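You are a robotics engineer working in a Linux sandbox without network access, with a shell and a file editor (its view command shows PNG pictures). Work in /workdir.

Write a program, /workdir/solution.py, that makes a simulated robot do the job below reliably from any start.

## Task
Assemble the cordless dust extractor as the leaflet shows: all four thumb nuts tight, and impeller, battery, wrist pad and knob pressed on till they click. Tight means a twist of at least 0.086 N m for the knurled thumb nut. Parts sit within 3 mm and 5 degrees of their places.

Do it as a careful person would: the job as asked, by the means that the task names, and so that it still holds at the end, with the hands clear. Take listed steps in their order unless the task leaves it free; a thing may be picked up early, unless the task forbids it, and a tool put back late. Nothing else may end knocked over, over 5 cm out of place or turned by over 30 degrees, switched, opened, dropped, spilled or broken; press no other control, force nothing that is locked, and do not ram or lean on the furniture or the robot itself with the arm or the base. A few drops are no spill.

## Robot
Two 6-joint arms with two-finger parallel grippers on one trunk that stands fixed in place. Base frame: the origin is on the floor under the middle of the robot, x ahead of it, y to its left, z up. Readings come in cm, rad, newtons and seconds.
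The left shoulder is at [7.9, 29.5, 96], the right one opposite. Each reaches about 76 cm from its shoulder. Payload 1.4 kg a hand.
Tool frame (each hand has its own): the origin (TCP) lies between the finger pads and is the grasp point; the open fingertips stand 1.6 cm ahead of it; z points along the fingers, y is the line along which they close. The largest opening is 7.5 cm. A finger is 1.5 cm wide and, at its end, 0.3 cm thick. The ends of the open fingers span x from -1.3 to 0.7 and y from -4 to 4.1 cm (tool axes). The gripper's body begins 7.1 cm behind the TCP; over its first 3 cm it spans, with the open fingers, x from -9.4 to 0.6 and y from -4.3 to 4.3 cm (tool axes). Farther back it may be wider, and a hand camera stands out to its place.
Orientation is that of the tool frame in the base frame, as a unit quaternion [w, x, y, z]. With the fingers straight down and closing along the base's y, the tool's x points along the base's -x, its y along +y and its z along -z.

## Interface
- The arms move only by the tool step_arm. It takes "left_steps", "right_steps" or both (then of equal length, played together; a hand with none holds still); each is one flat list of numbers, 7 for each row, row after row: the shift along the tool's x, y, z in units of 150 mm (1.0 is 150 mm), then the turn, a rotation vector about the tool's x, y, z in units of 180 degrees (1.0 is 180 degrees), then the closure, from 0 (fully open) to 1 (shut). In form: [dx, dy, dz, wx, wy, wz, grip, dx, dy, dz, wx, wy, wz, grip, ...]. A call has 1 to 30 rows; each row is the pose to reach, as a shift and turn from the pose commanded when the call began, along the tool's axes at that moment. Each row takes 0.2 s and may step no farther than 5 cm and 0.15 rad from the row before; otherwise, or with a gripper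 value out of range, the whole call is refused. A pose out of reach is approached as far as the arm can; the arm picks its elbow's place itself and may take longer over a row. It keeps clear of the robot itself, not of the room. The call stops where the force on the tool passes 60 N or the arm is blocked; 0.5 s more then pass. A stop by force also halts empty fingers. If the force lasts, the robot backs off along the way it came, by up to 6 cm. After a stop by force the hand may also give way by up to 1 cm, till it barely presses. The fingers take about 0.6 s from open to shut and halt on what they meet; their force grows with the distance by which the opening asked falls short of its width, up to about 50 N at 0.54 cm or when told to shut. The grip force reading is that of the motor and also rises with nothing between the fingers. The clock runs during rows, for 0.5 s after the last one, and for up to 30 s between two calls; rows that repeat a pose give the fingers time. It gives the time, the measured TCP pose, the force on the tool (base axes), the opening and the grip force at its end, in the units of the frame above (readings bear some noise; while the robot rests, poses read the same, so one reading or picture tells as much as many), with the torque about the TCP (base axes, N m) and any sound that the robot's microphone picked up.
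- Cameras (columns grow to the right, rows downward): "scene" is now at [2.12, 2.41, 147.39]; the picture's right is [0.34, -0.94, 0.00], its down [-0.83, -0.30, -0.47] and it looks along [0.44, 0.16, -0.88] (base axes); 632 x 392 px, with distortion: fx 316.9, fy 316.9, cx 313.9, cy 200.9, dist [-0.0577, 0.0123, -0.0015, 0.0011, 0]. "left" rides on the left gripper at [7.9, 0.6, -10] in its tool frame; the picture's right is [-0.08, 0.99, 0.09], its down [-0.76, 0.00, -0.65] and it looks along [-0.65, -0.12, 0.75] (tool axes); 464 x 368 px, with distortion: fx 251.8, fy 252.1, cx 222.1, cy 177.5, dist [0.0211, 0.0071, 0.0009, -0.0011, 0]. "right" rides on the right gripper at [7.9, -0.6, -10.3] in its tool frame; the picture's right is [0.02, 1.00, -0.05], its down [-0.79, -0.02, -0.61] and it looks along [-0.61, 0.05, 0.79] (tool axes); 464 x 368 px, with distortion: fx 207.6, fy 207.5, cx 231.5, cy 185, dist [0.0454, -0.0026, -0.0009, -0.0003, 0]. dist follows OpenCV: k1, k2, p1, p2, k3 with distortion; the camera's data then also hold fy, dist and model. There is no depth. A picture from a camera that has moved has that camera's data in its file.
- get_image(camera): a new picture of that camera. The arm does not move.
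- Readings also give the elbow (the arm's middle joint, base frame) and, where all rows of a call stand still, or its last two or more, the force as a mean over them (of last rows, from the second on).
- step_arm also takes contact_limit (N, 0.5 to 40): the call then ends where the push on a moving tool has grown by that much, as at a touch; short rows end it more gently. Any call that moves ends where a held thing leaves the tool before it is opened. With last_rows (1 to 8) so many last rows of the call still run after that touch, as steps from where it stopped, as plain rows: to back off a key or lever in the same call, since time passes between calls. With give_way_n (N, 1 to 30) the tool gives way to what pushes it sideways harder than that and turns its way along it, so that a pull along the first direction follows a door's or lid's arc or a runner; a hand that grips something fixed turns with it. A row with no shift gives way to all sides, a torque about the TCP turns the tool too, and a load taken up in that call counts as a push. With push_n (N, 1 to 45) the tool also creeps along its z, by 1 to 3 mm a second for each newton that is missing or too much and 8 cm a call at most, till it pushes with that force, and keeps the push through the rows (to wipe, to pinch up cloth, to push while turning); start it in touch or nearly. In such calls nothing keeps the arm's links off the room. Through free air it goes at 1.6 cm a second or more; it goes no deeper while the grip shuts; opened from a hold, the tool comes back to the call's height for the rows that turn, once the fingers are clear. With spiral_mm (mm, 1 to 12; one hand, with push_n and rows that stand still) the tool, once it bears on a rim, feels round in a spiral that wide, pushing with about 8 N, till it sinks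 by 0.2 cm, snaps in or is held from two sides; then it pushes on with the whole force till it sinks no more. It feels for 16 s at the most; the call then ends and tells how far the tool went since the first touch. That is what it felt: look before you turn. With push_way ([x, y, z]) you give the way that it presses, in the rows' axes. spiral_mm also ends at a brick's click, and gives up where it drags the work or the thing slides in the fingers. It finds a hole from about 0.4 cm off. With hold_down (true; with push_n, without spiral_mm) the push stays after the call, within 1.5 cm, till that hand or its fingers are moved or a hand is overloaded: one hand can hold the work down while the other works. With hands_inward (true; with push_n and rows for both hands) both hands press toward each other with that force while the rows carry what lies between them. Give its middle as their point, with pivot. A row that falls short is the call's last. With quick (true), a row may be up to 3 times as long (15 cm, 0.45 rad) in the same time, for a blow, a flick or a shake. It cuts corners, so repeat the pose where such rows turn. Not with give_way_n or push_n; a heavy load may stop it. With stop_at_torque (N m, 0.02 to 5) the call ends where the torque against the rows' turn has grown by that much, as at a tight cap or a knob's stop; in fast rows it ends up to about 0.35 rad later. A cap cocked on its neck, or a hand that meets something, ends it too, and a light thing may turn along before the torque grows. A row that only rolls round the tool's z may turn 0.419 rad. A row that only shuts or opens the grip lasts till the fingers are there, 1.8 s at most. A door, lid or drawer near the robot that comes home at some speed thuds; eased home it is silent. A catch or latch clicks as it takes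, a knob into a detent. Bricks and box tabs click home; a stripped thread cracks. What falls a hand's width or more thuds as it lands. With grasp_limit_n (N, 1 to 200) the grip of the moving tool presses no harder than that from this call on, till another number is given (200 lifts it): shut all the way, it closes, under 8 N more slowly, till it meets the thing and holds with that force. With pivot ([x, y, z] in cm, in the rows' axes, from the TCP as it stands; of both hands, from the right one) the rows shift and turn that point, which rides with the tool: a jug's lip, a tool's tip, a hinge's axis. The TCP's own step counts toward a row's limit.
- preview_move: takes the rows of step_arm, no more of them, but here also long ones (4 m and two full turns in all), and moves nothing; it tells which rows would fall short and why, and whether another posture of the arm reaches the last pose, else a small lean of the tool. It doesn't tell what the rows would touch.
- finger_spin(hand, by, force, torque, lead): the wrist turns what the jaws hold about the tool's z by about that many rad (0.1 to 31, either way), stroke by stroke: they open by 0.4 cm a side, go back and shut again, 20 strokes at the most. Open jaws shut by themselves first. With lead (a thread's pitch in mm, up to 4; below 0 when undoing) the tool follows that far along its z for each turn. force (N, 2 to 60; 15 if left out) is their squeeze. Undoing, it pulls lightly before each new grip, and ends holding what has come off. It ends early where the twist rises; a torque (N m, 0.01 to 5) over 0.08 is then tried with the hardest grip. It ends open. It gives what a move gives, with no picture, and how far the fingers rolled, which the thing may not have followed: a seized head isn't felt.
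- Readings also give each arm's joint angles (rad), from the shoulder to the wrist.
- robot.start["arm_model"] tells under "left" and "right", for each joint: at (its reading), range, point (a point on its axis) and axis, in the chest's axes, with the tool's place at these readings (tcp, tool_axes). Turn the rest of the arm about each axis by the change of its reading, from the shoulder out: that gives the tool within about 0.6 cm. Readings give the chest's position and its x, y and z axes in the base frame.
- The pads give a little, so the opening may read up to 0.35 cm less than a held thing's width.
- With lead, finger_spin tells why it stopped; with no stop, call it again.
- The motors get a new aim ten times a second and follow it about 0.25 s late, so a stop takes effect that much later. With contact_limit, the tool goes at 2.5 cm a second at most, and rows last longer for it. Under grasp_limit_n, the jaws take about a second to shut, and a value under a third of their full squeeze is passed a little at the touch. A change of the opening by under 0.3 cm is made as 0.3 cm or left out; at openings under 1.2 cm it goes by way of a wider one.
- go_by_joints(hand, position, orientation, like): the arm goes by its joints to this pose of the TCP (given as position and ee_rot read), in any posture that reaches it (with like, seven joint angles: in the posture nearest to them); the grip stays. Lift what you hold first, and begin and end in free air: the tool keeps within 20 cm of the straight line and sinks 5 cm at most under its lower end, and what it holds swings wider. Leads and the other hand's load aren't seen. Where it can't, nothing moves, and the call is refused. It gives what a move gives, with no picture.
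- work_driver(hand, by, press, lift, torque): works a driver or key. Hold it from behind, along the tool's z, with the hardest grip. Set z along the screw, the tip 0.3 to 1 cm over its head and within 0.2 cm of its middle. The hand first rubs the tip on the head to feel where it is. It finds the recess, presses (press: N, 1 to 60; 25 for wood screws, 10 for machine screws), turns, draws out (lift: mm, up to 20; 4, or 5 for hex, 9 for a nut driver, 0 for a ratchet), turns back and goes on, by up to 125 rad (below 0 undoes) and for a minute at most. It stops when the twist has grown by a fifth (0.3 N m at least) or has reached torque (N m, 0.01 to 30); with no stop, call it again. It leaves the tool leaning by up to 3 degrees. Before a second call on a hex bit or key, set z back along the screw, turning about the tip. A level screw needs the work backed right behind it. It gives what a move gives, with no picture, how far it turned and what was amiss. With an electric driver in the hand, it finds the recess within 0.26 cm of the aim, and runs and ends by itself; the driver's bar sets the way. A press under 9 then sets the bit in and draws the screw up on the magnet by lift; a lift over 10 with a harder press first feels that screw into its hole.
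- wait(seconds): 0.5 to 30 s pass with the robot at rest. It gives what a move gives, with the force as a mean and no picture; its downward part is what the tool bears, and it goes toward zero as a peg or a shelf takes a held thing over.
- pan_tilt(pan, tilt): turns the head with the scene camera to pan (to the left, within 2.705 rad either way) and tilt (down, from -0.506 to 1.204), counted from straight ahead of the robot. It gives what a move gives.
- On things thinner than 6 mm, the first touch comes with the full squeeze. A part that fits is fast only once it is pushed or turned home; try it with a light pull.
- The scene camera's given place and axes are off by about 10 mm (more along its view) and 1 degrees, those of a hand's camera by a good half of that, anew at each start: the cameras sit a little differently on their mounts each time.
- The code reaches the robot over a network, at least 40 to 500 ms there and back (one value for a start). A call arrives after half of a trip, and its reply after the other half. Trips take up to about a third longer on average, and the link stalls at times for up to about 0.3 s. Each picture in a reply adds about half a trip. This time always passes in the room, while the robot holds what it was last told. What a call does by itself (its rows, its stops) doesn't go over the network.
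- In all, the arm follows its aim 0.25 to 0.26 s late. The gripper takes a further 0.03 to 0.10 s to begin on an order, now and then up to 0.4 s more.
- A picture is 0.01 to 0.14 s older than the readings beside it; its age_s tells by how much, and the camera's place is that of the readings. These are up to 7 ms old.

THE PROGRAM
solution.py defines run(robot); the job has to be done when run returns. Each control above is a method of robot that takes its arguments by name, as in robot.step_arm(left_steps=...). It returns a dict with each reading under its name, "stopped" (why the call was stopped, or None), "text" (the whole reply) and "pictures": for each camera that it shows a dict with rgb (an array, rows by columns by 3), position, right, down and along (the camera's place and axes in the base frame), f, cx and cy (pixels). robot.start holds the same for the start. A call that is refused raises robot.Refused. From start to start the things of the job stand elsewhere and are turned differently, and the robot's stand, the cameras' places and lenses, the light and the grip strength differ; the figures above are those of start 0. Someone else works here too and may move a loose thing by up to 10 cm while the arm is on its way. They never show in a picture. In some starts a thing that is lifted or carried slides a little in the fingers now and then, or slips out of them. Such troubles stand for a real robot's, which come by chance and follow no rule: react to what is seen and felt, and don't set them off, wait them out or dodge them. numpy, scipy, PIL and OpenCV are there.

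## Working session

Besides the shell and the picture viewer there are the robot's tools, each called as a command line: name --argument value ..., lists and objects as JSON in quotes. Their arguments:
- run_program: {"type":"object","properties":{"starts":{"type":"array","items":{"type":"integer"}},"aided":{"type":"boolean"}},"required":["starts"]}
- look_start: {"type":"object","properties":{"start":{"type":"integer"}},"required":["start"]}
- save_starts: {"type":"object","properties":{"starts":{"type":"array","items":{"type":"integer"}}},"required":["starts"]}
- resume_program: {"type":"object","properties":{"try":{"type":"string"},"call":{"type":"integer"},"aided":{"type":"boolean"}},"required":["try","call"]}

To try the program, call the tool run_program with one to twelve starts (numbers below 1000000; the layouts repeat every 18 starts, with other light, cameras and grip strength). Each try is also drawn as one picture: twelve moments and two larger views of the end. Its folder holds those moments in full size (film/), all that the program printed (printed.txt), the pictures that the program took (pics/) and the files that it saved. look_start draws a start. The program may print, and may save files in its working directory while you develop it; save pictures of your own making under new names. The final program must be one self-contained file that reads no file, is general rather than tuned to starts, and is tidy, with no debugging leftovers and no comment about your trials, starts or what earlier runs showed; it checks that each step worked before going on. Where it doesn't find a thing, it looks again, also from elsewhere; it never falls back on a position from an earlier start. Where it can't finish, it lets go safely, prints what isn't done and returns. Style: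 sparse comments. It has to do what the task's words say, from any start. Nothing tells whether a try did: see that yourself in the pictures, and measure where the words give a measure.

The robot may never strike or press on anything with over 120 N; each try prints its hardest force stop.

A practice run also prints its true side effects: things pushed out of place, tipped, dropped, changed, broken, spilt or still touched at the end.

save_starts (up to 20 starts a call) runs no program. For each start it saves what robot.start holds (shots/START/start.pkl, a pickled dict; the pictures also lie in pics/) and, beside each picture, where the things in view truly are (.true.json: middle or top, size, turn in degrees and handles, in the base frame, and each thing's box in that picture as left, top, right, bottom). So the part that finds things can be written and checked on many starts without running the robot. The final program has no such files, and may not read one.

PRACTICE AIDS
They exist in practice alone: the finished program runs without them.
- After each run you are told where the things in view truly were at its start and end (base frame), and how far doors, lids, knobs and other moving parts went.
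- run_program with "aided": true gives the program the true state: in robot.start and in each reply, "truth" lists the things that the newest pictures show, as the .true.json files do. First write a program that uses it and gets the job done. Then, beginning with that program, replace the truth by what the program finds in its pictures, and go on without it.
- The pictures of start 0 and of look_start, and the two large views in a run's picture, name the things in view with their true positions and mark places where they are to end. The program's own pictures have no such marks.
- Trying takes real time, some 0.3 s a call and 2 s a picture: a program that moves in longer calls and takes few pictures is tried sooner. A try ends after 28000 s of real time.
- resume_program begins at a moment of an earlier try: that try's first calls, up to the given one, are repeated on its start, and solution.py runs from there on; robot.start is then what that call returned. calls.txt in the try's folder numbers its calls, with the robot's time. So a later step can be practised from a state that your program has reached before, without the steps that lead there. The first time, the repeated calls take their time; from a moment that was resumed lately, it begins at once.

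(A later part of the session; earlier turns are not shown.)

run_program --starts '[180,181,183,186,187,188,189,193,200,202]'

```text
start 180: the program ran to its end; ended at 2567 s after 1234 calls; force stops 0; side effects: none; picture: runs/048_start180/film.png
truly, at the start (base frame, cm): extractor chassis middle [50.2, 4.1, 78.0], turned -92.0 degrees; rubber damper middle [50.7, 29.8, 75.5], turned 84.0 degrees; rubber damper middle [31.0, 25.0, 74.6], turned -59.0 degrees; rubber damper middle [43.3, -9.0, 75.5], turned 15.0 degrees; rubber damper middle [34.7, -5.7, 74.6], turned -88.0 degrees; fan frame middle [57.2, 20.5, 76.2], turned -74.0 degrees; extractor hood middle [48.1, 43.0, 79.1], turned 150.0 degrees; pleated filter middle [58.2, -13.2, 76.1], turned 130.0 degrees; top grille middle [59.0, -27.9, 76.0], turned 100.0 degrees; fan impeller middle [47.4, 19.0, 76.6], turned 89.0 degrees; knurled thumb nut middle [34.4, -1.8, 75.0], turned -86.0 degrees; knurled thumb nut middle [48.8, -34.9, 75.6], turned 55.0 degrees; knurled thumb nut middle [43.7, -17.9, 75.6], turned 1.0 degrees; knurled thumb nut middle [44.3, -29.6, 75.6], turned 130.0 degrees; battery pack middle [30.8, 32.4, 75.0], turned 108.0 degrees; wrist pad middle [35.2, -22.6, 76.5], turned 79.0 degrees
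truly, at the end (base frame, cm): extractor chassis middle [44.2, 3.6, 78.0], turned -85.0 degrees; rubber damper middle [50.1, 7.7, 77.4], turned -70.0 degrees; fan frame middle [46.8, 3.9, 79.1], turned -85.0 degrees; extractor hood middle [46.8, 3.8, 80.6], turned 95.0 degrees; pleated filter middle [46.8, 3.7, 83.5], turned 95.0 degrees; top grille middle [46.8, 3.8, 85.2], turned 95.0 degrees; fan impeller middle [46.8, 3.9, 80.0], turned 77.0 degrees; knurled thumb nut middle [43.6, 0.0, 81.0], turned 50.0 degrees; knurled thumb nut middle [43.0, 7.1, 81.0], turned 99.0 degrees; knurled thumb nut middle [50.1, 7.7, 81.0], turned 10.0 degrees; knurled thumb nut middle [50.7, 0.6, 81.0], turned 160.0 degrees; wrist pad middle [37.9, 5.1, 78.2], turned 94.0 degrees; speed knob middle [38.5, -1.5, 77.4], turned -56.0 degrees

start 181: the program ran to its end; ended at 2306 s after 1073 calls; force stops 0; side effects: none; picture: runs/048_start181/film.png
truly, at the start (base frame, cm): extractor chassis middle [51.1, -6.5, 78.6], turned 79.0 degrees; rubber damper middle [30.8, 18.6, 75.3], turned -30.0 degrees; rubber damper middle [42.1, 24.6, 76.2], turned 52.0 degrees; rubber damper middle [35.7, -5.4, 76.2], turned -3.0 degrees; rubber damper middle [37.1, 3.6, 76.2], turned -19.0 degrees; fan frame middle [56.5, 13.5, 76.9], turned -24.0 degrees; extractor hood middle [56.4, 35.1, 79.6], turned -99.0 degrees; pleated filter middle [52.1, -24.4, 76.8], turned 106.0 degrees; top grille middle [52.4, -40.7, 76.7], turned -21.0 degrees; fan impeller middle [45.3, 10.1, 77.2], turned 136.0 degrees; knurled thumb nut middle [33.6, -14.9, 76.3], turned -66.0 degrees; knurled thumb nut middle [40.3, -41.1, 76.3], turned 131.0 degrees; knurled thumb nut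 middle [42.4, -29.4, 76.3], turned -127.0 degrees; knurled thumb nut middle [35.6, -40.8, 76.3], turned 45.0 degrees; battery pack middle [45.2, 28.5, 76.6], turned -52.0 degrees; wrist pad middle [29.4, -31.7, 77.1], turned -60.0 degrees
truly, at the end (base frame, cm): extractor chassis middle [41.0, -4.1, 78.6], turned 90.0 degrees; rubber damper middle [34.8, -7.7, 78.1], turned -51.0 degrees; fan frame middle [38.4, -4.1, 79.8], turned -90.0 degrees; extractor hood middle [38.4, -4.1, 81.3], turned -180.0 degrees; pleated filter middle [38.5, -4.0, 84.2], turned 90.0 degrees; top grille middle [38.4, -4.1, 85.9], turned 0.0 degrees; fan impeller middle [38.4, -4.1, 80.6], turned 125.0 degrees; knurled thumb nut middle [42.0, -0.6, 81.7], turned -151.0 degrees; knurled thumb nut middle [42.0, -7.7, 81.7], turned 160.0 degrees; knurled thumb nut middle [34.8, -0.6, 81.7], turned -110.0 degrees; knurled thumb nut middle [34.9, -7.7, 81.7], turned 82.0 degrees; wrist pad middle [47.2, -6.1, 78.8], turned 90.0 degrees; speed knob middle [47.2, 0.5, 78.0], turned -26.0 degrees

start 183: the program ran to its end; ended at 2607 s after 1207 calls; force stops 0; side effects: none; picture: runs/048_start183/film.png
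truly, at the start (base frame, cm): extractor chassis middle [56.6, -4.5, 78.1], turned 79.0 degrees; rubber damper middle [47.2, 35.5, 74.7], turned -132.0 degrees; rubber damper middle [34.8, 28.0, 75.6], turned -147.0 degrees; rubber damper middle [33.3, 2.1, 74.7], turned -39.0 degrees; rubber damper middle [48.1, -21.6, 75.6], turned -133.0 degrees; fan frame middle [53.8, 17.8, 76.4], turned 38.0 degrees; extractor hood middle [60.6, 34.5, 79.1], turned 130.0 degrees; pleated filter middle [57.0, -19.7, 76.2], turned -103.0 degrees; top grille middle [57.6, -36.5, 76.2], turned 160.0 degrees; fan impeller middle [38.4, 12.8, 76.7], turned -17.0 degrees; knurled thumb nut middle [50.5, -45.2, 74.9], turned -168.0 degrees; knurled thumb nut middle [44.8, -15.2, 75.8], turned -165.0 degrees; knurled thumb nut middle [38.3, -25.4, 75.8], turned 73.0 degrees; knurled thumb nut middle [32.4, -28.2, 74.9], turned -140.0 degrees; battery pack middle [42.9, 28.0, 76.1], turned -144.0 degrees; wrist pad middle [46.0, -36.0, 76.9], turned 92.0 degrees
truly, at the end (base frame, cm): extractor chassis middle [45.0, -1.8, 78.1], turned 87.0 degrees; rubber damper middle [46.1, 1.7, 77.5], turned 107.0 degrees; fan frame middle [42.4, -1.6, 79.3], turned -3.0 degrees; extractor hood middle [42.4, -1.6, 80.7], turned 87.0 degrees; pleated filter middle [42.3, -1.7, 83.6], turned -93.0 degrees; top grille middle [42.3, -1.6, 85.4], turned 177.0 degrees; fan impeller middle [42.4, -1.6, 80.1], turned -33.0 degrees; knurled thumb nut middle [46.2, 1.7, 81.2], turned -63.0 degrees; knurled thumb nut middle [45.8, -5.4, 81.2], turned -179.0 degrees; wrist pad middle [51.1, -4.1, 78.3], turned -94.0 degrees

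start 186: the program ran to its end; ended at 2674 s after 1290 calls; force stops 0; side effects: none; picture: runs/048_start186/film.png
truly, at the start (base frame, cm): extractor chassis middle [47.1, 9.7, 78.7], turned 80.0 degrees; rubber damper middle [31.5, 43.7, 76.2], turned 40.0 degrees; rubber damper middle [24.5, 39.1, 75.3], turned 31.0 degrees; rubber damper middle [33.9, 26.5, 76.2], turned -67.0 degrees; rubber damper middle [32.3, 19.4, 76.2], turned -105.0 degrees; fan frame middle [54.3, 28.2, 76.9], turned -91.0 degrees; extractor hood middle [54.1, 50.4, 79.6], turned 124.0 degrees; pleated filter middle [55.2, -5.7, 76.8], turned 115.0 degrees; top grille middle [56.9, -21.4, 76.7], turned 128.0 degrees; fan impeller middle [42.4, 26.8, 77.3], turned 62.0 degrees; knurled thumb nut middle [32.6, 8.4, 76.3], turned 118.0 degrees; knurled thumb nut middle [34.2, -1.8, 76.3], turned 84.0 degrees; knurled thumb nut middle [41.6, -11.5, 76.3], turned 139.0 degrees; knurled thumb nut middle [31.3, -23.2, 75.4], turned 70.0 degrees; battery pack middle [37.5, 42.3, 76.6], turned -176.0 degrees; wrist pad middle [43.3, -22.1, 77.4], turned 97.0 degrees
truly, at the end (base frame, cm): extractor chassis middle [40.5, 8.8, 78.7], turned 82.0 degrees; fan frame middle [37.9, 9.2, 79.8], turned -98.0 degrees; extractor hood middle [37.9, 9.1, 81.3], turned 82.0 degrees; pleated filter middle [37.9, 9.1, 84.2], turned 82.0 degrees; top grille middle [37.8, 9.0, 85.9], turned 172.0 degrees; fan impeller middle [37.9, 9.2, 80.7], turned 30.0 degrees; knurled thumb nut middle [40.9, 5.1, 81.7], turned 82.0 degrees; knurled thumb nut middle [42.0, 12.2, 81.7], turned -115.0 degrees; wrist pad middle [46.3, 5.9, 78.9], turned 82.0 degrees

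start 187: the program ran to its end; ended at 2384 s after 1116 calls; force stops 0; side effects: none; picture: runs/048_start187/film.png
truly, at the start (base frame, cm): extractor chassis middle [52.5, -7.3, 77.7], turned 84.0 degrees; rubber damper middle [38.2, 26.8, 75.2], turned -147.0 degrees; rubber damper middle [36.6, 23.1, 75.2], turned 157.0 degrees; rubber damper middle [39.6, -0.5, 75.2], turned 73.0 degrees; rubber damper middle [33.8, 4.1, 74.3], turned 4.0 degrees; fan frame middle [58.9, 9.0, 76.0], turned -172.0 degrees; extractor hood middle [56.6, 27.1, 78.9], turned 57.0 degrees; pleated filter middle [54.2, -24.3, 75.8], turned 63.0 degrees; top grille middle [54.3, -40.2, 75.8], turned 85.0 degrees; fan impeller middle [48.1, 8.6, 76.3], turned -130.0 degrees; knurled thumb nut middle [35.9, -8.5, 75.4], turned -20.0 degrees; knurled thumb nut middle [36.7, -12.5, 75.4], turned 49.0 degrees; knurled thumb nut middle [45.3, -28.4, 75.4], turned 107.0 degrees; knurled thumb nut middle [38.6, -39.9, 75.4], turned 36.0 degrees; battery pack middle [47.0, 21.1, 75.7], turned 143.0 degrees; wrist pad middle [42.7, -36.8, 76.5], turned 107.0 degrees
truly, at the end (base frame, cm): extractor chassis middle [43.4, -4.1, 77.7], turned 89.0 degrees; rubber damper middle [37.2, -7.6, 77.1], turned -12.0 degrees; fan frame middle [40.8, -4.1, 78.9], turned 179.0 degrees; extractor hood middle [40.7, -4.1, 80.3], turned 0.0 degrees; pleated filter middle [40.8, -4.0, 83.2], turned 90.0 degrees; top grille middle [40.7, -4.1, 85.0], turned 90.0 degrees; fan impeller middle [40.8, -4.1, 79.7], turned -151.0 degrees; knurled thumb nut middle [44.3, -7.7, 80.8], turned -88.0 degrees; knurled thumb nut middle [37.1, -7.6, 80.8], turned -2.0 degrees; knurled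 thumb nut middle [37.2, -0.4, 80.8], turned 94.0 degrees; knurled thumb nut middle [44.4, -0.5, 80.8], turned 11.0 degrees; wrist pad middle [49.5, -6.2, 77.9], turned -91.0 degrees; speed knob middle [49.6, 0.4, 77.1], turned -105.0 degrees

start 188: the program ran to its end; ended at 2259 s after 1073 calls; force stops 1, the hardest at 219 N; side effects: none; picture: runs/048_start188/film.png
truly, at the start (base frame, cm): extractor chassis middle [37.8, -15.0, 78.6], turned 94.0 degrees; rubber damper middle [42.1, 20.7, 76.1], turned 150.0 degrees; rubber damper middle [43.7, 14.3, 76.1], turned -5.0 degrees; rubber damper middle [33.0, -2.7, 76.1], turned 123.0 degrees; rubber damper middle [31.7, 6.0, 76.1], turned 138.0 degrees; fan frame middle [53.7, 1.0, 76.9], turned -91.0 degrees; extractor hood middle [56.7, 22.2, 79.7], turned -148.0 degrees; pleated filter middle [47.4, -45.2, 76.7], turned 87.0 degrees; top grille middle [47.4, -30.5, 76.7], turned -74.0 degrees; fan impeller middle [43.2, 1.6, 77.2], turned 112.0 degrees; knurled thumb nut middle [35.1, -27.2, 76.3], turned -92.0 degrees; knurled thumb nut middle [36.7, -51.2, 76.3], turned 44.0 degrees; knurled thumb nut middle [39.2, -41.2, 76.3], turned -34.0 degrees; knurled thumb nut middle [23.4, -46.5, 75.4], turned 29.0 degrees; battery pack middle [28.6, 14.0, 75.7], turned -81.0 degrees; wrist pad middle [24.1, -35.2, 77.0], turned 89.0 degrees
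truly, at the end (base frame, cm): extractor chassis middle [36.9, -14.9, 78.6], turned 94.0 degrees; rubber damper middle [38.1, -18.4, 78.0], turned 90.0 degrees; fan frame middle [34.3, -15.1, 79.8], turned -176.0 degrees; extractor hood middle [34.3, -15.2, 81.2], turned -176.0 degrees; pleated filter middle [34.2, -15.2, 84.1], turned 94.0 degrees; top grille middle [34.2, -15.2, 85.9], turned 4.0 degrees; fan impeller middle [34.3, -15.1, 80.6], turned 93.0 degrees; knurled thumb nut middle [31.0, -18.9, 81.7], turned -97.0 degrees; knurled thumb nut middle [38.1, -18.4, 81.7], turned 70.0 degrees; wrist pad middle [43.2, -16.5, 78.8], turned 94.0 degrees; speed knob middle [42.7, -9.9, 78.0], turned -65.0 degrees; extractor lesson board middle [43.0, -15.0, 75.5], turned -97.0 degrees

start 189: the program ran to its end; ended at 2521 s after 1155 calls; force stops 1, the hardest at 60 N; side effects: none; picture: runs/048_start189/film.png
truly, at the start (base frame, cm): extractor chassis middle [39.8, 0.8, 78.0], turned -94.0 degrees; rubber damper middle [29.7, 40.1, 75.6], turned 137.0 degrees; rubber damper middle [32.4, 29.0, 75.6], turned -86.0 degrees; rubber damper middle [26.5, -5.2, 75.6], turned -4.0 degrees; rubber damper middle [28.1, 18.0, 75.6], turned -101.0 degrees; fan frame middle [47.3, 18.0, 76.3], turned 81.0 degrees; extractor hood middle [48.2, 33.3, 79.3], turned -165.0 degrees; pleated filter middle [43.3, -15.2, 76.2], turned -143.0 degrees; top grille middle [43.7, -31.7, 76.1], turned 92.0 degrees; fan impeller middle [36.3, 13.5, 76.6], turned 148.0 degrees; knurled thumb nut middle [22.5, 5.3, 75.0], turned 90.0 degrees; knurled thumb nut middle [23.7, -34.8, 75.7], turned -64.0 degrees; knurled thumb nut middle [30.6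, -19.1, 75.7], turned 55.0 degrees; battery pack middle [22.5, 37.4, 75.1], turned 59.0 degrees; wrist pad middle [30.4, -26.3, 76.8], turned -7.0 degrees; speed knob middle [33.3, -11.4, 75.8], turned -69.0 degrees
truly, at the end (base frame, cm): extractor chassis middle [39.0, 1.4, 78.0], turned -93.0 degrees; fan frame middle [41.6, 1.3, 79.2], turned 87.0 degrees; extractor hood middle [41.6, 1.2, 80.7], turned 177.0 degrees; pleated filter middle [41.6, 1.2, 83.6], turned -93.0 degrees; top grille middle [41.6, 1.2, 85.3], turned 176.0 degrees; fan impeller middle [41.6, 1.3, 80.0], turned 151.0 degrees; knurled thumb nut middle [45.4, 4.6, 81.1], turned -91.0 degrees; knurled thumb nut middle [45.0, -2.6, 81.1], turned 9.0 degrees; knurled thumb nut middle [38.3, 5.0, 81.1], turned 50.0 degrees; knurled thumb nut middle [37.9, -2.2, 81.1], turned 84.0 degrees; wrist pad middle [33.0, 3.7, 78.2], turned 87.0 degrees; speed knob middle [32.6, -2.9, 77.4], turned -13.0 degrees; pink t-shirt middle [60.9, -43.0, 78.5], its own corners (two of the hem, then the upper outer ends) [[51.5, -43.1, 74.5], [62.0, -41.3, 74.3], [52.0, -55.3, 75.4], [54.5, -36.6, 74.3]], the middle of its top edge [71.7, -47.0, 74.6], 12% lying open

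start 193: the program ran to its end; ended at 2283 s after 1063 calls; force stops 0; side effects: none; picture: runs/048_start193/film.png
truly, at the start (base frame, cm): extractor chassis middle [33.5, 13.0, 77.4], turned -83.0 degrees; rubber damper middle [27.0, 46.7, 75.0], turned -141.0 degrees; rubber damper middle [20.1, 40.7, 75.0], turned -12.0 degrees; rubber damper middle [20.6, 11.8, 75.0], turned -155.0 degrees; fan frame middle [39.8, 31.0, 75.7], turned -144.0 degrees; extractor hood middle [36.9, 43.2, 78.7], turned 105.0 degrees; pleated filter middle [40.9, -1.9, 75.6], turned -129.0 degrees; top grille middle [44.9, -17.9, 75.5], turned -89.0 degrees; fan impeller middle [29.3, 29.1, 76.0], turned 102.0 degrees; knurled thumb nut middle [30.0, -1.3, 75.1], turned -12.0 degrees; knurled thumb nut middle [18.3, 6.4, 74.4], turned 101.0 degrees; knurled thumb nut middle [25.5, -15.2, 75.1], turned -30.0 degrees; knurled thumb nut middle [23.3, -10.0, 75.1], turned 159.0 degrees; battery pack middle [35.8, 54.2, 75.1], turned -149.0 degrees; wrist pad middle [32.8, -16.9, 76.2], turned 99.0 degrees; speed knob middle [34.0, -25.7, 75.2], turned 83.0 degrees
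truly, at the end (base frame, cm): extractor chassis middle [32.6, 14.2, 77.4], turned -82.0 degrees; extractor hood middle [35.1, 14.5, 80.1], turned 98.0 degrees; pleated filter middle [35.2, 14.4, 83.0], turned -82.0 degrees; top grille middle [35.0, 14.5, 84.7], turned -82.0 degrees; wrist pad middle [26.1, 15.3, 77.6], turned 98.0 degrees; speed knob middle [27.1, 8.7, 76.8], turned 169.0 degrees; extractor lesson board middle [33.0, 12.9, 74.3], turned -83.0 degrees

start 200: the program ran to its end; ended at 2689 s after 1302 calls; force stops 0; side effects: none; picture: runs/048_start200/film.png
truly, at the start (base frame, cm): extractor chassis middle [52.1, 1.0, 78.3], turned -45.0 degrees; rubber damper middle [33.6, 23.8, 75.8], turned -62.0 degrees; rubber damper middle [34.7, 20.4, 75.8], turned -115.0 degrees; rubber damper middle [37.4, 10.2, 75.8], turned -63.0 degrees; rubber damper middle [31.5, 6.5, 74.9], turned 127.0 degrees; fan frame middle [52.3, 21.2, 76.6], turned 6.0 degrees; extractor hood middle [41.8, 34.1, 79.5], turned 33.0 degrees; pleated filter middle [68.0, -5.0, 76.4], turned 152.0 degrees; top grille middle [79.3, -16.4, 76.4], turned 32.0 degrees; fan impeller middle [45.2, 11.6, 76.9], turned 77.0 degrees; knurled thumb nut middle [66.4, -30.1, 76.0], turned -147.0 degrees; knurled thumb nut middle [71.1, -30.5, 76.0], turned 43.0 degrees; knurled thumb nut middle [53.2, -22.5, 75.1], turned 62.0 degrees; knurled thumb nut middle [60.9, -30.6, 75.1], turned -90.0 degrees; battery pack middle [25.2, 11.7, 75.9], turned 166.0 degrees; wrist pad middle [63.2, -19.1, 77.1], turned -5.0 degrees
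truly, at the end (base frame, cm): extractor chassis middle [48.8, 3.0, 78.3], turned -69.0 degrees; extractor hood middle [51.2, 3.9, 80.9], turned -69.0 degrees; pleated filter middle [51.2, 3.9, 83.8], turned 111.0 degrees; top grille middle [51.2, 3.8, 85.6], turned 21.0 degrees; wrist pad middle [42.3, 2.6, 78.5], turned 111.0 degrees; speed knob middle [44.7, -3.6, 77.7], turned 3.0 degrees

start 202: the program ran to its end; ended at 3166 s after 1355 calls; force stops 0; side effects: none; picture: runs/048_start202/film.png
truly, at the start (base frame, cm): extractor chassis middle [34.2, 5.1, 77.3], turned 89.0 degrees; rubber damper middle [40.6, 39.7, 74.8], turned -140.0 degrees; rubber damper middle [37.0, 41.1, 73.9], turned 75.0 degrees; fan frame middle [41.9, 19.5, 75.5], turned 168.0 degrees; extractor hood middle [43.9, 31.3, 78.5], turned 87.0 degrees; pleated filter middle [44.9, -12.7, 75.4], turned -74.0 degrees; top grille middle [41.7, -30.0, 75.3], turned 89.0 degrees; fan impeller middle [29.2, 23.4, 75.9], turned 67.0 degrees; knurled thumb nut middle [22.7, -9.4, 74.9], turned -133.0 degrees; knurled thumb nut middle [20.5, -36.7, 74.9], turned 82.0 degrees; knurled thumb nut middle [28.0, -27.4, 74.9], turned -20.0 degrees; knurled thumb nut middle [20.9, -33.4, 74.9], turned 106.0 degrees; battery pack middle [22.9, 35.9, 75.2], turned -65.0 degrees; wrist pad middle [29.9, -33.9, 76.0], turned 51.0 degrees; speed knob middle [18.9, -17.5, 74.1], turned -32.0 degrees; extractor lesson board middle [35.0, 1.1, 74.1], turned -91.0 degrees
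truly, at the end (base frame, cm): extractor chassis middle [33.6, 5.0, 77.3], turned 88.0 degrees; rubber damper middle [34.5, 1.4, 76.7], turned -63.0 degrees; fan frame middle [31.0, 5.1, 78.4], turned 178.0 degrees; extractor hood middle [30.9, 5.0, 79.9], turned 88.0 degrees; pleated filter middle [30.9, 5.0, 82.8], turned -92.0 degrees; top grille middle [30.9, 5.0, 84.5], turned 178.0 degrees; fan impeller middle [31.0, 5.1, 79.2], turned 52.0 degrees; knurled thumb nut middle [34.5, 1.4, 80.3], turned 158.0 degrees; knurled thumb nut middle [27.3, 1.6, 80.3], turned 104.0 degrees; knurled thumb nut middle [27.5, 8.7, 80.3], turned 63.0 degrees; knurled thumb nut middle [34.7, 8.5, 80.3], turned 170.0 degrees; wrist pad middle [39.7, 2.8, 77.4], turned -92.0 degrees; pink t-shirt middle [61.6, -41.0, 77.8], its own corners (two of the hem, then the upper outer ends) [[52.2, -41.7, 73.7], [62.6, -39.2, 73.5], [53.3, -53.8, 74.6], [54.8, -35.0, 73.5]], the middle of its top edge [72.5, -44.4, 73.9], 12% lying open
```

```bash
cd /workdir && cmp solution.py snaps/final_048.py && ls runs/048_start188 && cat runs/048_start188/printed.txt | head -30 && wc -l runs/048_start188/calls.txt && grep -n -i -E "stop|force|219" runs/048_start188/calls.txt | head -60
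```

```text
calls.txt
film
film.png
pics
printed.txt
solution.py
1073 runs/048_start188/calls.txt
121:121 219.9 s step_arm
219:219 385.7 s step_arm
588:588 1219.3 s step_arm
1031:1031 2190.7 s step_arm
1032:1032 2191.9 s step_arm
1033:1033 2193.3 s step_arm
1034:1034 2193.5 s get_image
1035:1035 2198.4 s step_arm
1036:1036 2198.5 s get_image
1049:1049 2219.5 s go_by_joints
```

```bash
cd /workdir && head -20 runs/048_start188/calls.txt | cut -c1-250; ls runs/048_start188/pics | grep png | tr '\n' ' '; cat dev/pics
```

```text
1 4.0 s step_arm
2 6.3 s step_arm
3 7.6 s pan_tilt
4 7.7 s get_image
5 18.4 s go_by_joints
6 21.4 s step_arm
7 21.6 s get_image
8 24.1 s step_arm
9 24.2 s get_image
10 27.2 s step_arm
11 27.3 s get_image
12 31.2 s step_arm
13 31.3 s get_image
14 34.9 s step_arm
15 35.0 s get_image
16 38.0 s step_arm
17 38.1 s get_image
18 40.7 s step_arm
19 40.8 s get_image
20 42.6 s step_arm
000_left.png 000_right.png 000_scene.png 005_scene.png 009_right.png 012_right.png 014_right.png 017_right.png 019_right.png 022_right.png 024_right.png 026_right.png 029_right.png 031_right.png 037_left.png 039_left.png 042_left.png 044_left.png 047_left.png 049_left.png 052_left.png 054_left.png 056_left.png 062_right.png 065_right.png 071_right.png 076_right.png 078_right.png 084_right.png 088_right.png 093_right.png 096_right.png 099_right.png 1001_right.png 1012_right.png 1014_right.png 1017_right.png 1023_right.png 1031_right.png 1035_right.png 1038_right.png 1044_right.png 1048_left.png 1051_left.png 1056_left.png 105_right.png 1065_left.png 1067_left.png 1072_left.png 1076_right.png 1079_right.png 1084_right.png 1086_right.png 108_right.png 1092_right.png 1094_right.png 1100_right.png 1103_right.png 1105_right.png 1114_scene.png 1115_scene.png 1118_right.png 1120_right.png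 1125_right.png 1129_right.png 112_right.png 1132_right.png 1139_right.png 116_right.png 121_left.png 124_left.png 130_left.png 135_left.png 138_left.png 139_left.png 142_left.png 147_left.png 149_left.png 153_left.png 156_left.png 162_left.png 166_left.png 170_left.png 174_left.png 178_left.png 179_left.png 184_right.png 186_right.png 187_right.png 188_right.png 189_right.png 194_left.png 197_left.png 202_left.png 205_left.png 208_left.png 212_left.png 218_left.png 221_left.png 231_scene.png 234_right.png 236_right.png 237_right.png 239_scene.png 242_right.png 244_right.png 246_right.png 248_right.png 254_right.png 257_right.png 263_right.png 269_right.png 271_right.png 275_right.png 280_right.png 283_right.png 285_right.png 287_right.png 288_right.png 290_right.png 294_right.png 297_right.png 301_right.png 304_right.png 306_right.png 317_right.png 335_right.png 352_right.png 370_right.png 387_right.png 404_right.png 411_right.png 419_right.png 423_right.png 427_right.png 432_right.png 436_right.png 438_right.png 440_right.png 441_right.png 443_right.png 446_right.png 449_right.png 453_right.png 457_right.png 460_right.png 470_right.png 472_right.png 489_right.png 506_right.png 512_right.png 515_right.png 526_right.png 528_right.png 545_right.png 562_right.png 568_right.png 570_right.png 581_right.png 587_right.png 589_right.png 597_right.png 599_right.png 603_right.png 606_right.png 611_right.png 615_right.png 617_right.png 619_right.png 620_right.png 622_right.png 625_right.png 628_right.png 632_right.png 635_right.png 638_right.png 648_right.png 650_right.png 657_right.png 660_right.png 671_right.png 673_right.png 685_right.png 687_right.png 693_right.png 695_right.png 712_right.png 728_right.png 745_right.png 747_right.png 753_right.png 756_right.png 766_right.png 768_right.png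 775_right.png 777_right.png 784_right.png 788_right.png 792_right.png 805_right.png 808_right.png 813_right.png 815_right.png 817_right.png 819_right.png 820_right.png 824_right.png 827_right.png 830_right.png 834_right.png 837_right.png 839_right.png 849_right.png 851_right.png 868_right.png 879_right.png 881_right.png 887_right.png 904_right.png 920_right.png 937_right.png 943_right.png 951_right.png 955_right.png 958_right.png 966_right.png 969_right.png 973_right.png 975_right.png 983_right.png 985_right.png 989_right.png 991_right.png 996_right.png 999_right.png #!/usr/bin/env python3
# pics RUN_startN from to [cols] : contact sheet of a run's own pictures
import sys,glob,cv2,numpy as np,re,os
d,a,b=sys.argv[1],int(sys.argv[2]),int(sys.argv[3]);cols=int(sys.argv[4]) if len(sys.argv)>4 else 3
fs=sorted((int(os.path.basename(f).split('_')[0]),f) for f in glob.glob(f'/workdir/runs/{d}/pics/*.png'))
ims=[]
for n,f in fs:
    if a<=n<=b:
        im=cv2.imread(f)
        if 'scene' not in f: im=im[::-1,::-1].copy()
        im=cv2.resize(im,(1380//cols,1095//cols),interpolation=cv2.INTER_AREA)
        cv2.putText(im,os.path.basename(f),(3,14),0,.5,(0,255,255),1,cv2.LINE_AA);ims.append(im)
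ims+=[ims[0]*0]*(-len(ims)%cols)
cv2.imwrite('/workdir/v/a.png',np.vstack([np.hstack(ims[k:k+cols]) for k in range(0,len(ims),cols)]))
```

View /workdir/runs/048_start188/film.png

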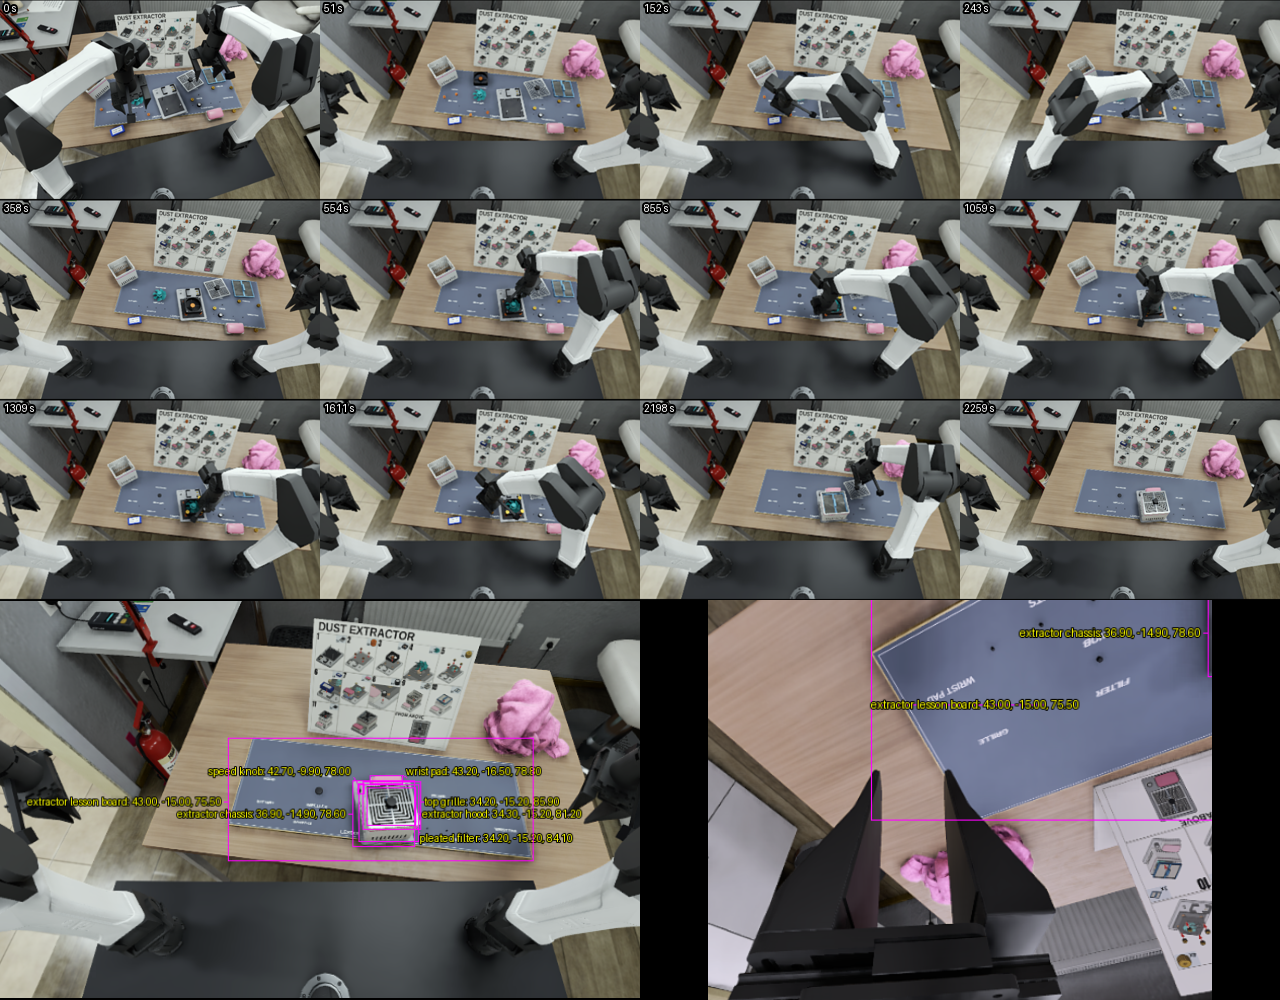

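```bash
cd /workdir && grep -v get_image runs/048_start188/calls.txt | awk '{t=$2; printf "%s:%s:%.1f ", $1, substr($4,1,4), t-p; p=t} END{print ""}' | fold -w 220; ls src; wc -l src/*
```

```text
1:step:4.0 2:step:2.3 3:pan_:1.3 5:go_b:10.8 6:step:3.0 8:step:2.7 10:step:3.1 12:step:4.0 14:step:3.7 16:step:3.1 18:step:2.7 20:step:1.9 22:step:2.5 24:step:2.5 26:step:2.3 27:go_b:0.8 28:step:5.3 30:step:2.9 32:step:3
.1 34:step:4.1 36:step:3.6 38:step:3.1 40:step:2.7 42:step:2.3 44:step:2.5 46:step:23.4 47:go_b:0.8 48:step:5.1 50:step:1.5 51:step:1.6 53:step:1.9 54:step:2.0 55:step:1.4 56:step:3.6 58:step:1.5 59:step:1.4 60:step:1.7 
62:step:1.9 64:step:1.9 65:step:1.7 66:step:1.6 67:step:1.7 69:step:1.9 70:step:1.6 72:step:2.8 73:step:1.2 74:step:1.7 76:step:8.2 78:step:1.9 79:step:1.7 81:step:1.8 82:step:2.1 83:step:1.4 84:step:4.2 86:step:1.5 87:s
tep:1.5 89:step:1.9 90:step:1.6 92:step:2.9 93:step:1.3 94:step:1.6 96:step:6.3 97:go_b:1.0 98:step:4.3 100:step:1.7 101:step:1.5 103:step:1.8 104:step:2.1 105:step:1.4 106:step:4.0 108:step:1.5 109:step:1.4 110:step:1.6
 112:step:2.5 113:step:1.6 116:step:2.2 117:step:1.7 119:step:2.7 120:step:1.2 121:step:1.6 123:step:7.6 125:step:1.5 126:step:1.6 128:step:1.9 129:step:1.6 131:step:1.9 132:step:2.0 133:step:1.5 134:step:3.9 136:step:1.
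8 137:step:1.6 138:step:1.6 140:step:1.9 141:step:1.7 142:step:1.6 144:step:1.9 145:step:1.4 147:step:3.0 148:step:1.3 149:step:1.7 152:step:7.2 153:go_b:0.8 154:step:2.9 156:step:4.1 161:step:5.7 162:go_b:0.9 163:step:6
.0 165:step:1.9 166:step:1.6 168:step:1.9 169:step:2.1 170:step:1.4 171:step:5.8 173:step:2.1 175:step:1.7 176:step:1.6 178:step:2.4 179:step:1.7 180:step:1.6 182:step:2.2 183:step:1.7 184:step:1.7 185:step:1.7 187:step:
1.8 188:step:1.7 190:step:1.9 191:step:1.4 192:step:2.1 193:step:1.1 194:step:1.2 195:step:1.9 196:go_b:0.9 197:step:6.1 199:go_b:1.2 200:step:2.8 202:step:4.1 205:step:5.6 207:go_b:1.2 208:step:3.3 210:step:4.1 212:step
:8.2 214:step:2.1 216:step:2.1 217:step:2.1 218:step:1.4 219:step:3.8 221:step:2.8 222:step:1.5 224:step:2.7 225:step:1.6 226:step:1.7 227:step:1.6 229:step:2.8 230:step:1.4 231:step:1.4 232:step:1.3 233:step:1.4 235:ste
p:9.6 237:step:1.9 238:step:1.6 240:step:1.9 241:step:2.1 242:step:1.4 243:step:4.4 245:step:1.8 246:step:1.6 248:step:2.0 250:step:1.5 253:step:2.3 255:step:1.9 256:step:1.6 258:step:4.5 259:step:1.3 261:step:2.0 262:st
ep:1.2 263:step:1.5 265:step:8.3 266:step:1.5 268:step:1.7 270:step:1.9 271:step:2.0 272:step:1.7 273:step:1.6 274:step:1.7 275:step:1.8 276:step:1.9 277:step:1.2 278:step:3.1 280:step:1.9 281:step:2.1 282:step:5.0 283:s
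tep:1.3 284:step:5.8 285:step:1.6 286:step:2.1 287:step:5.2 288:step:1.2 289:step:5.9 290:step:1.6 291:step:2.1 292:step:5.3 293:step:1.3 294:step:5.8 296:step:1.9 297:step:2.0 298:step:5.5 299:step:1.2 300:step:5.9 301:
step:1.7 302:step:2.0 303:step:5.3 304:step:1.2 305:step:5.9 306:step:1.6 307:step:2.1 308:step:5.2 309:step:1.3 310:step:5.8 312:step:1.9 313:step:2.0 314:step:5.3 315:step:1.2 316:step:5.9 317:step:1.7 318:step:2.0 319
:step:5.3 320:step:1.2 321:step:5.9 322:step:1.6 323:step:2.1 324:step:5.2 325:step:1.2 326:step:5.9 328:step:1.9 329:step:2.0 330:step:5.3 331:step:1.3 332:step:5.8 333:step:1.7 334:step:2.1 335:step:5.2 336:step:1.3 33
7:step:5.8 338:step:1.7 339:step:2.0 340:step:5.3 341:step:1.2 342:step:5.8 344:step:2.1 345:step:2.1 346:step:5.3 347:step:1.2 348:step:5.9 349:step:1.8 350:step:2.1 351:step:5.2 352:step:1.2 353:step:5.9 354:step:1.7 3
55:step:2.0 356:step:5.7 357:step:1.3 358:step:5.9 360:step:1.9 361:step:2.0 362:step:5.3 363:step:1.2 364:step:5.9 366:step:1.9 367:step:2.0 368:step:1.7 369:step:1.6 370:step:1.7 371:step:1.2 372:step:2.7 374:step:1.9 
375:step:1.4 376:step:9.8 378:step:1.5 379:step:1.6 381:step:1.9 382:step:2.1 383:step:1.4 384:step:4.8 386:step:1.8 387:step:1.4 388:step:1.6 390:step:2.0 392:step:1.5 395:step:2.3 397:step:2.0 398:step:1.6 400:step:4.6
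 401:step:1.2 403:step:2.0 404:step:1.3 405:step:1.4 407:step:8.8 408:step:1.4 410:step:1.7 411:step:1.4 413:step:1.9 414:step:2.1 415:step:1.6 416:step:1.6 417:step:1.7 418:step:1.6 419:step:1.7 420:step:1.2 421:step:3.
3 423:step:1.9 425:step:1.9 426:step:2.0 427:step:5.3 428:step:1.2 429:step:5.9 430:step:1.6 431:step:2.0 432:step:5.3 433:step:1.3 434:step:5.8 435:step:1.7 436:step:2.1 437:step:5.2 438:step:1.2 439:step:5.9 441:step:1
.9 442:step:2.0 443:step:5.2 444:step:1.3 445:step:5.8 446:step:1.7 447:step:2.0 448:step:5.3 449:step:1.3 450:step:5.8 451:step:1.6 452:step:2.1 453:step:5.3 454:step:1.2 455:step:5.9 457:step:2.0 458:step:2.0 459:step:
5.3 460:step:1.2 461:step:5.9 463:step:1.8 465:step:2.0 466:step:2.0 467:step:5.3 468:step:1.2 469:step:6.0 470:step:1.7 471:step:2.0 472:step:5.3 473:step:1.2 474:step:5.9 476:step:1.9 478:step:1.9 479:step:2.0 480:step
:5.3 481:step:1.2 482:step:5.9 483:step:1.6 484:step:2.1 485:step:5.2 486:step:1.3 487:step:5.9 488:step:1.6 489:step:2.1 490:step:5.2 491:step:1.3 492:step:6.0 494:step:1.9 495:step:2.0 496:step:5.3 497:step:1.3 498:ste
p:5.8 499:step:1.8 500:step:2.1 501:step:5.2 502:step:1.3 503:step:5.8 504:step:1.7 505:step:2.0 506:step:5.2 507:step:1.3 508:step:5.8 510:step:2.0 511:step:2.0 512:step:5.1 513:step:1.2 514:step:5.9 516:step:1.9 518:st
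ep:1.9 519:step:2.0 520:step:1.7 521:step:1.6 522:step:1.7 523:step:1.7 524:step:1.6 525:step:1.2 526:step:3.1 528:step:1.9 529:step:2.5 530:step:5.3 531:step:1.2 532:step:5.9 534:step:1.8 536:step:2.1 537:step:2.0 538:s
tep:1.7 539:step:1.6 540:step:1.6 541:step:1.3 542:step:2.8 544:step:2.0 546:step:1.9 547:step:1.4 548:step:8.7 550:step:1.5 551:step:1.8 553:step:1.9 554:step:2.0 555:step:1.5 556:step:3.3 558:step:1.5 559:step:1.5 561:
step:1.9 563:step:1.5 566:step:2.5 568:step:1.9 569:step:1.7 571:step:4.5 572:step:1.2 574:step:2.1 575:step:1.2 576:step:1.5 578:step:8.3 579:step:1.6 581:step:1.7 582:step:1.4 584:step:1.9 585:step:2.0 586:step:1.7 587
:step:1.7 588:step:1.6 589:step:1.7 590:step:1.8 591:step:1.3 592:step:3.1 594:step:1.8 596:step:1.9 597:step:2.1 598:step:5.2 599:step:1.3 600:step:6.0 602:step:1.7 603:step:1.5 605:step:1.8 606:step:2.1 607:step:5.2 60
8:step:1.3 609:step:5.9 610:step:1.6 611:step:2.0 612:step:5.3 613:step:1.3 614:step:6.1 616:step:1.9 618:step:1.9 619:step:2.0 620:step:5.3 621:step:1.2 622:step:6.1 623:step:1.6 624:step:2.1 625:step:5.2 626:step:1.5 6
27:step:6.0 629:step:1.9 631:step:1.9 632:step:2.1 633:step:5.3 634:step:1.2 635:step:6.1 637:step:2.0 639:step:2.1 640:step:2.0 641:step:5.3 642:step:1.2 643:step:6.0 644:step:1.7 645:step:2.0 646:step:5.3 647:step:1.3 
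648:step:6.0 649:step:1.7 650:step:2.0 651:step:5.2 652:step:1.3 653:step:6.1 655:step:1.9 656:step:2.0 657:step:5.1 658:step:1.2 659:step:6.0 660:step:1.7 661:step:2.1 662:step:5.2 663:step:1.2 664:step:6.1 665:step:1.6
 666:step:2.1 667:step:5.2 668:step:1.4 669:step:6.0 671:step:1.9 672:step:2.0 673:step:5.3 674:step:1.2 675:step:6.1 676:step:1.7 677:step:2.0 678:step:5.3 679:step:1.4 680:step:6.0 681:step:1.7 682:step:2.0 683:step:5.
5 684:step:1.2 685:step:6.1 687:step:1.8 689:step:1.9 690:step:2.1 691:step:5.2 692:step:1.2 693:step:6.1 695:step:1.9 696:step:1.6 698:step:1.9 699:step:2.1 700:step:1.7 701:step:1.7 702:step:1.6 703:step:1.7 704:step:1
.8 705:step:1.3 706:step:3.4 708:step:1.8 710:step:1.9 711:step:2.1 712:step:5.4 713:step:1.2 714:step:6.1 716:step:1.8 718:step:1.9 719:step:2.1 720:step:1.6 721:step:1.7 722:step:1.2 723:step:2.5 725:step:1.9 726:step:
1.4 727:step:24.1 729:step:1.5 730:step:1.6 731:step:1.7 733:step:1.8 734:step:1.5 735:step:1.6 736:step:2.0 737:step:1.5 738:step:6.1 739:step:1.7 740:step:1.6 741:step:1.3 742:step:1.4 743:step:4.3 745:step:1.5 746:ste
p:1.7 748:step:1.9 749:step:2.0 750:step:1.4 751:step:3.2 753:step:1.7 755:step:1.9 757:step:1.5 760:step:2.2 761:step:1.7 762:step:1.6 764:step:2.4 765:step:1.7 767:step:4.5 768:step:1.3 770:step:2.0 771:step:1.2 772:st
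ep:1.5 774:step:8.4 775:step:1.4 777:step:1.7 779:step:1.9 780:step:2.0 781:step:1.7 782:step:1.6 783:step:1.7 784:step:1.6 785:step:2.0 786:step:1.3 787:step:3.0 789:step:1.8 791:step:1.9 792:step:2.0 793:step:5.3 794:s
tep:1.2 795:step:5.9 796:step:1.6 797:step:2.1 798:step:5.2 799:step:1.3 800:step:5.8 801:step:1.7 802:step:2.1 803:step:5.2 804:step:1.3 805:step:5.8 807:step:1.9 808:step:2.1 809:step:5.0 810:step:1.3 811:step:5.8 812:
step:1.7 813:step:2.0 814:step:5.3 815:step:1.2 816:step:5.9 818:step:1.9 820:step:1.9 821:step:2.0 822:step:5.3 823:step:1.2 824:step:5.9 826:step:1.9 827:step:2.0 828:step:5.3 829:step:1.3 830:step:5.8 831:step:1.7 832
:step:2.0 833:step:5.3 834:step:1.2 835:step:5.9 836:step:1.6 837:step:2.1 838:step:5.2 839:step:1.2 840:step:6.0 842:step:1.9 843:step:2.0 844:step:5.3 845:step:1.2 846:step:5.8 847:step:1.7 848:step:2.0 849:step:5.3 85
0:step:1.2 851:step:5.9 852:step:1.6 853:step:2.0 854:step:5.3 855:step:1.2 856:step:6.1 858:step:2.1 859:step:2.0 860:step:5.3 861:step:1.2 862:step:6.0 863:step:1.6 864:step:2.1 865:step:5.2 866:step:1.2 867:step:5.9 8
68:step:1.6 869:step:2.0 870:step:5.3 871:step:1.3 872:step:5.8 874:step:1.9 875:step:2.1 876:step:5.2 877:step:1.3 878:step:5.8 880:step:1.9 881:step:2.0 882:step:1.7 883:step:1.7 884:step:1.7 885:step:1.2 886:step:2.6 
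888:step:1.9 889:step:1.5 890:step:3.7 892:step:2.3 893:step:1.8 895:step:1.9 896:step:1.6 897:step:1.7 898:step:2.0 899:step:1.5 900:step:6.9 901:step:2.5 903:step:1.7 905:step:2.1 906:step:1.7 907:step:1.7 909:step:1.8
 911:step:1.9 912:step:1.6 913:step:1.3 914:step:2.6 915:step:1.5 916:step:1.2 917:step:1.5 919:step:5.2 921:step:1.7 922:step:1.9 923:step:1.7 925:step:2.0 927:step:2.0 928:step:2.1 929:step:1.6 930:step:4.1 932:step:2.
2 933:step:1.5 935:step:1.8 937:step:1.9 938:step:1.6 939:step:3.7 940:step:1.7 941:step:1.2 942:step:2.6 943:step:3.9 944:step:1.4 945:step:1.3 946:step:1.6 948:step:6.0 950:step:1.5 951:step:1.8 953:step:1.9 954:step:2
.0 955:step:1.5 956:step:6.9 957:step:2.9 959:step:1.6 960:step:1.7 961:step:1.6 962:step:1.6 963:step:1.7 964:step:1.6 965:step:1.7 967:step:1.9 968:step:1.6 970:step:1.9 971:step:1.6 973:step:1.5 974:step:2.6 975:step:
1.5 976:step:1.2 977:step:1.5 979:step:6.9 980:go_b:0.8 981:step:3.9 983:step:1.9 984:step:1.7 986:step:2.1 987:step:2.0 988:step:1.4 989:step:5.5 991:step:2.0 992:step:1.6 993:step:1.7 994:step:1.6 995:step:1.6 996:step
:1.7 997:step:1.6 998:step:1.7 1000:step:1.8 1002:step:2.0 1003:step:1.6 1004:step:1.3 1005:step:1.4 1007:step:6.8 1008:go_b:0.8 1009:step:2.7 1011:step:1.6 1012:step:1.7 1014:step:1.9 1015:step:2.1 1016:step:1.4 1017:st
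ep:3.7 1019:step:3.2 1021:step:1.8 1022:step:1.7 1023:step:1.6 1024:step:1.7 1025:step:1.6 1027:step:1.9 1029:step:1.9 1030:step:1.5 1031:step:1.6 1032:step:1.2 1033:step:1.4 1035:step:5.1 1037:step:1.9 1039:step:1.9 104
0:step:2.1 1041:step:2.6 1042:step:1.0 1043:step:1.3 1044:step:1.6 1045:go_b:0.9 1046:step:3.1 1049:go_b:4.7 1050:step:3.1 1052:step:1.9 1054:step:1.9 1055:step:2.0 1056:step:1.5 1057:step:5.4 1059:step:1.8 1060:step:1.6
 1061:step:1.5 1063:step:2.3 1064:step:1.7 1066:step:2.1 1067:step:1.7 1068:step:2.2 1069:step:1.5 1070:step:1.3 1071:step:1.4 1073:step:4.8 
a_geom.py
b_vision.py
c_parts.py
d_kin.py
e_arm.py
f_room.py
g_eyes.py
h_hands.py
i_job.py
z_main.py
   101 src/a_geom.py
   286 src/b_vision.py
   224 src/c_parts.py
   155 src/d_kin.py
   247 src/e_arm.py
   183 src/f_room.py
   331 src/g_eyes.py
   447 src/h_hands.py
   499 src/i_job.py
    16 src/z_main.py
  2489 total
```

```bash
cd /workdir && dev/pics 048_start188 1076 1139 4; ls runs/048_start188/film; ls runs | tail -15; ls runs/048_start188/pics | grep -v -E "png|json" | head
```

```text
00_0s.png
01_51s.png
02_152s.png
03_243s.png
04_358s.png
05_554s.png
06_855s.png
07_1059s.png
08_1309s.png
09_1611s.png
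10_2198s.png
11_2259s.png
045_start148
045_start166
045_start184
046_start184
047_start184
048_start180
048_start181
048_start183
048_start186
048_start187
048_start188
048_start189
048_start193
048_start200
048_start202
```

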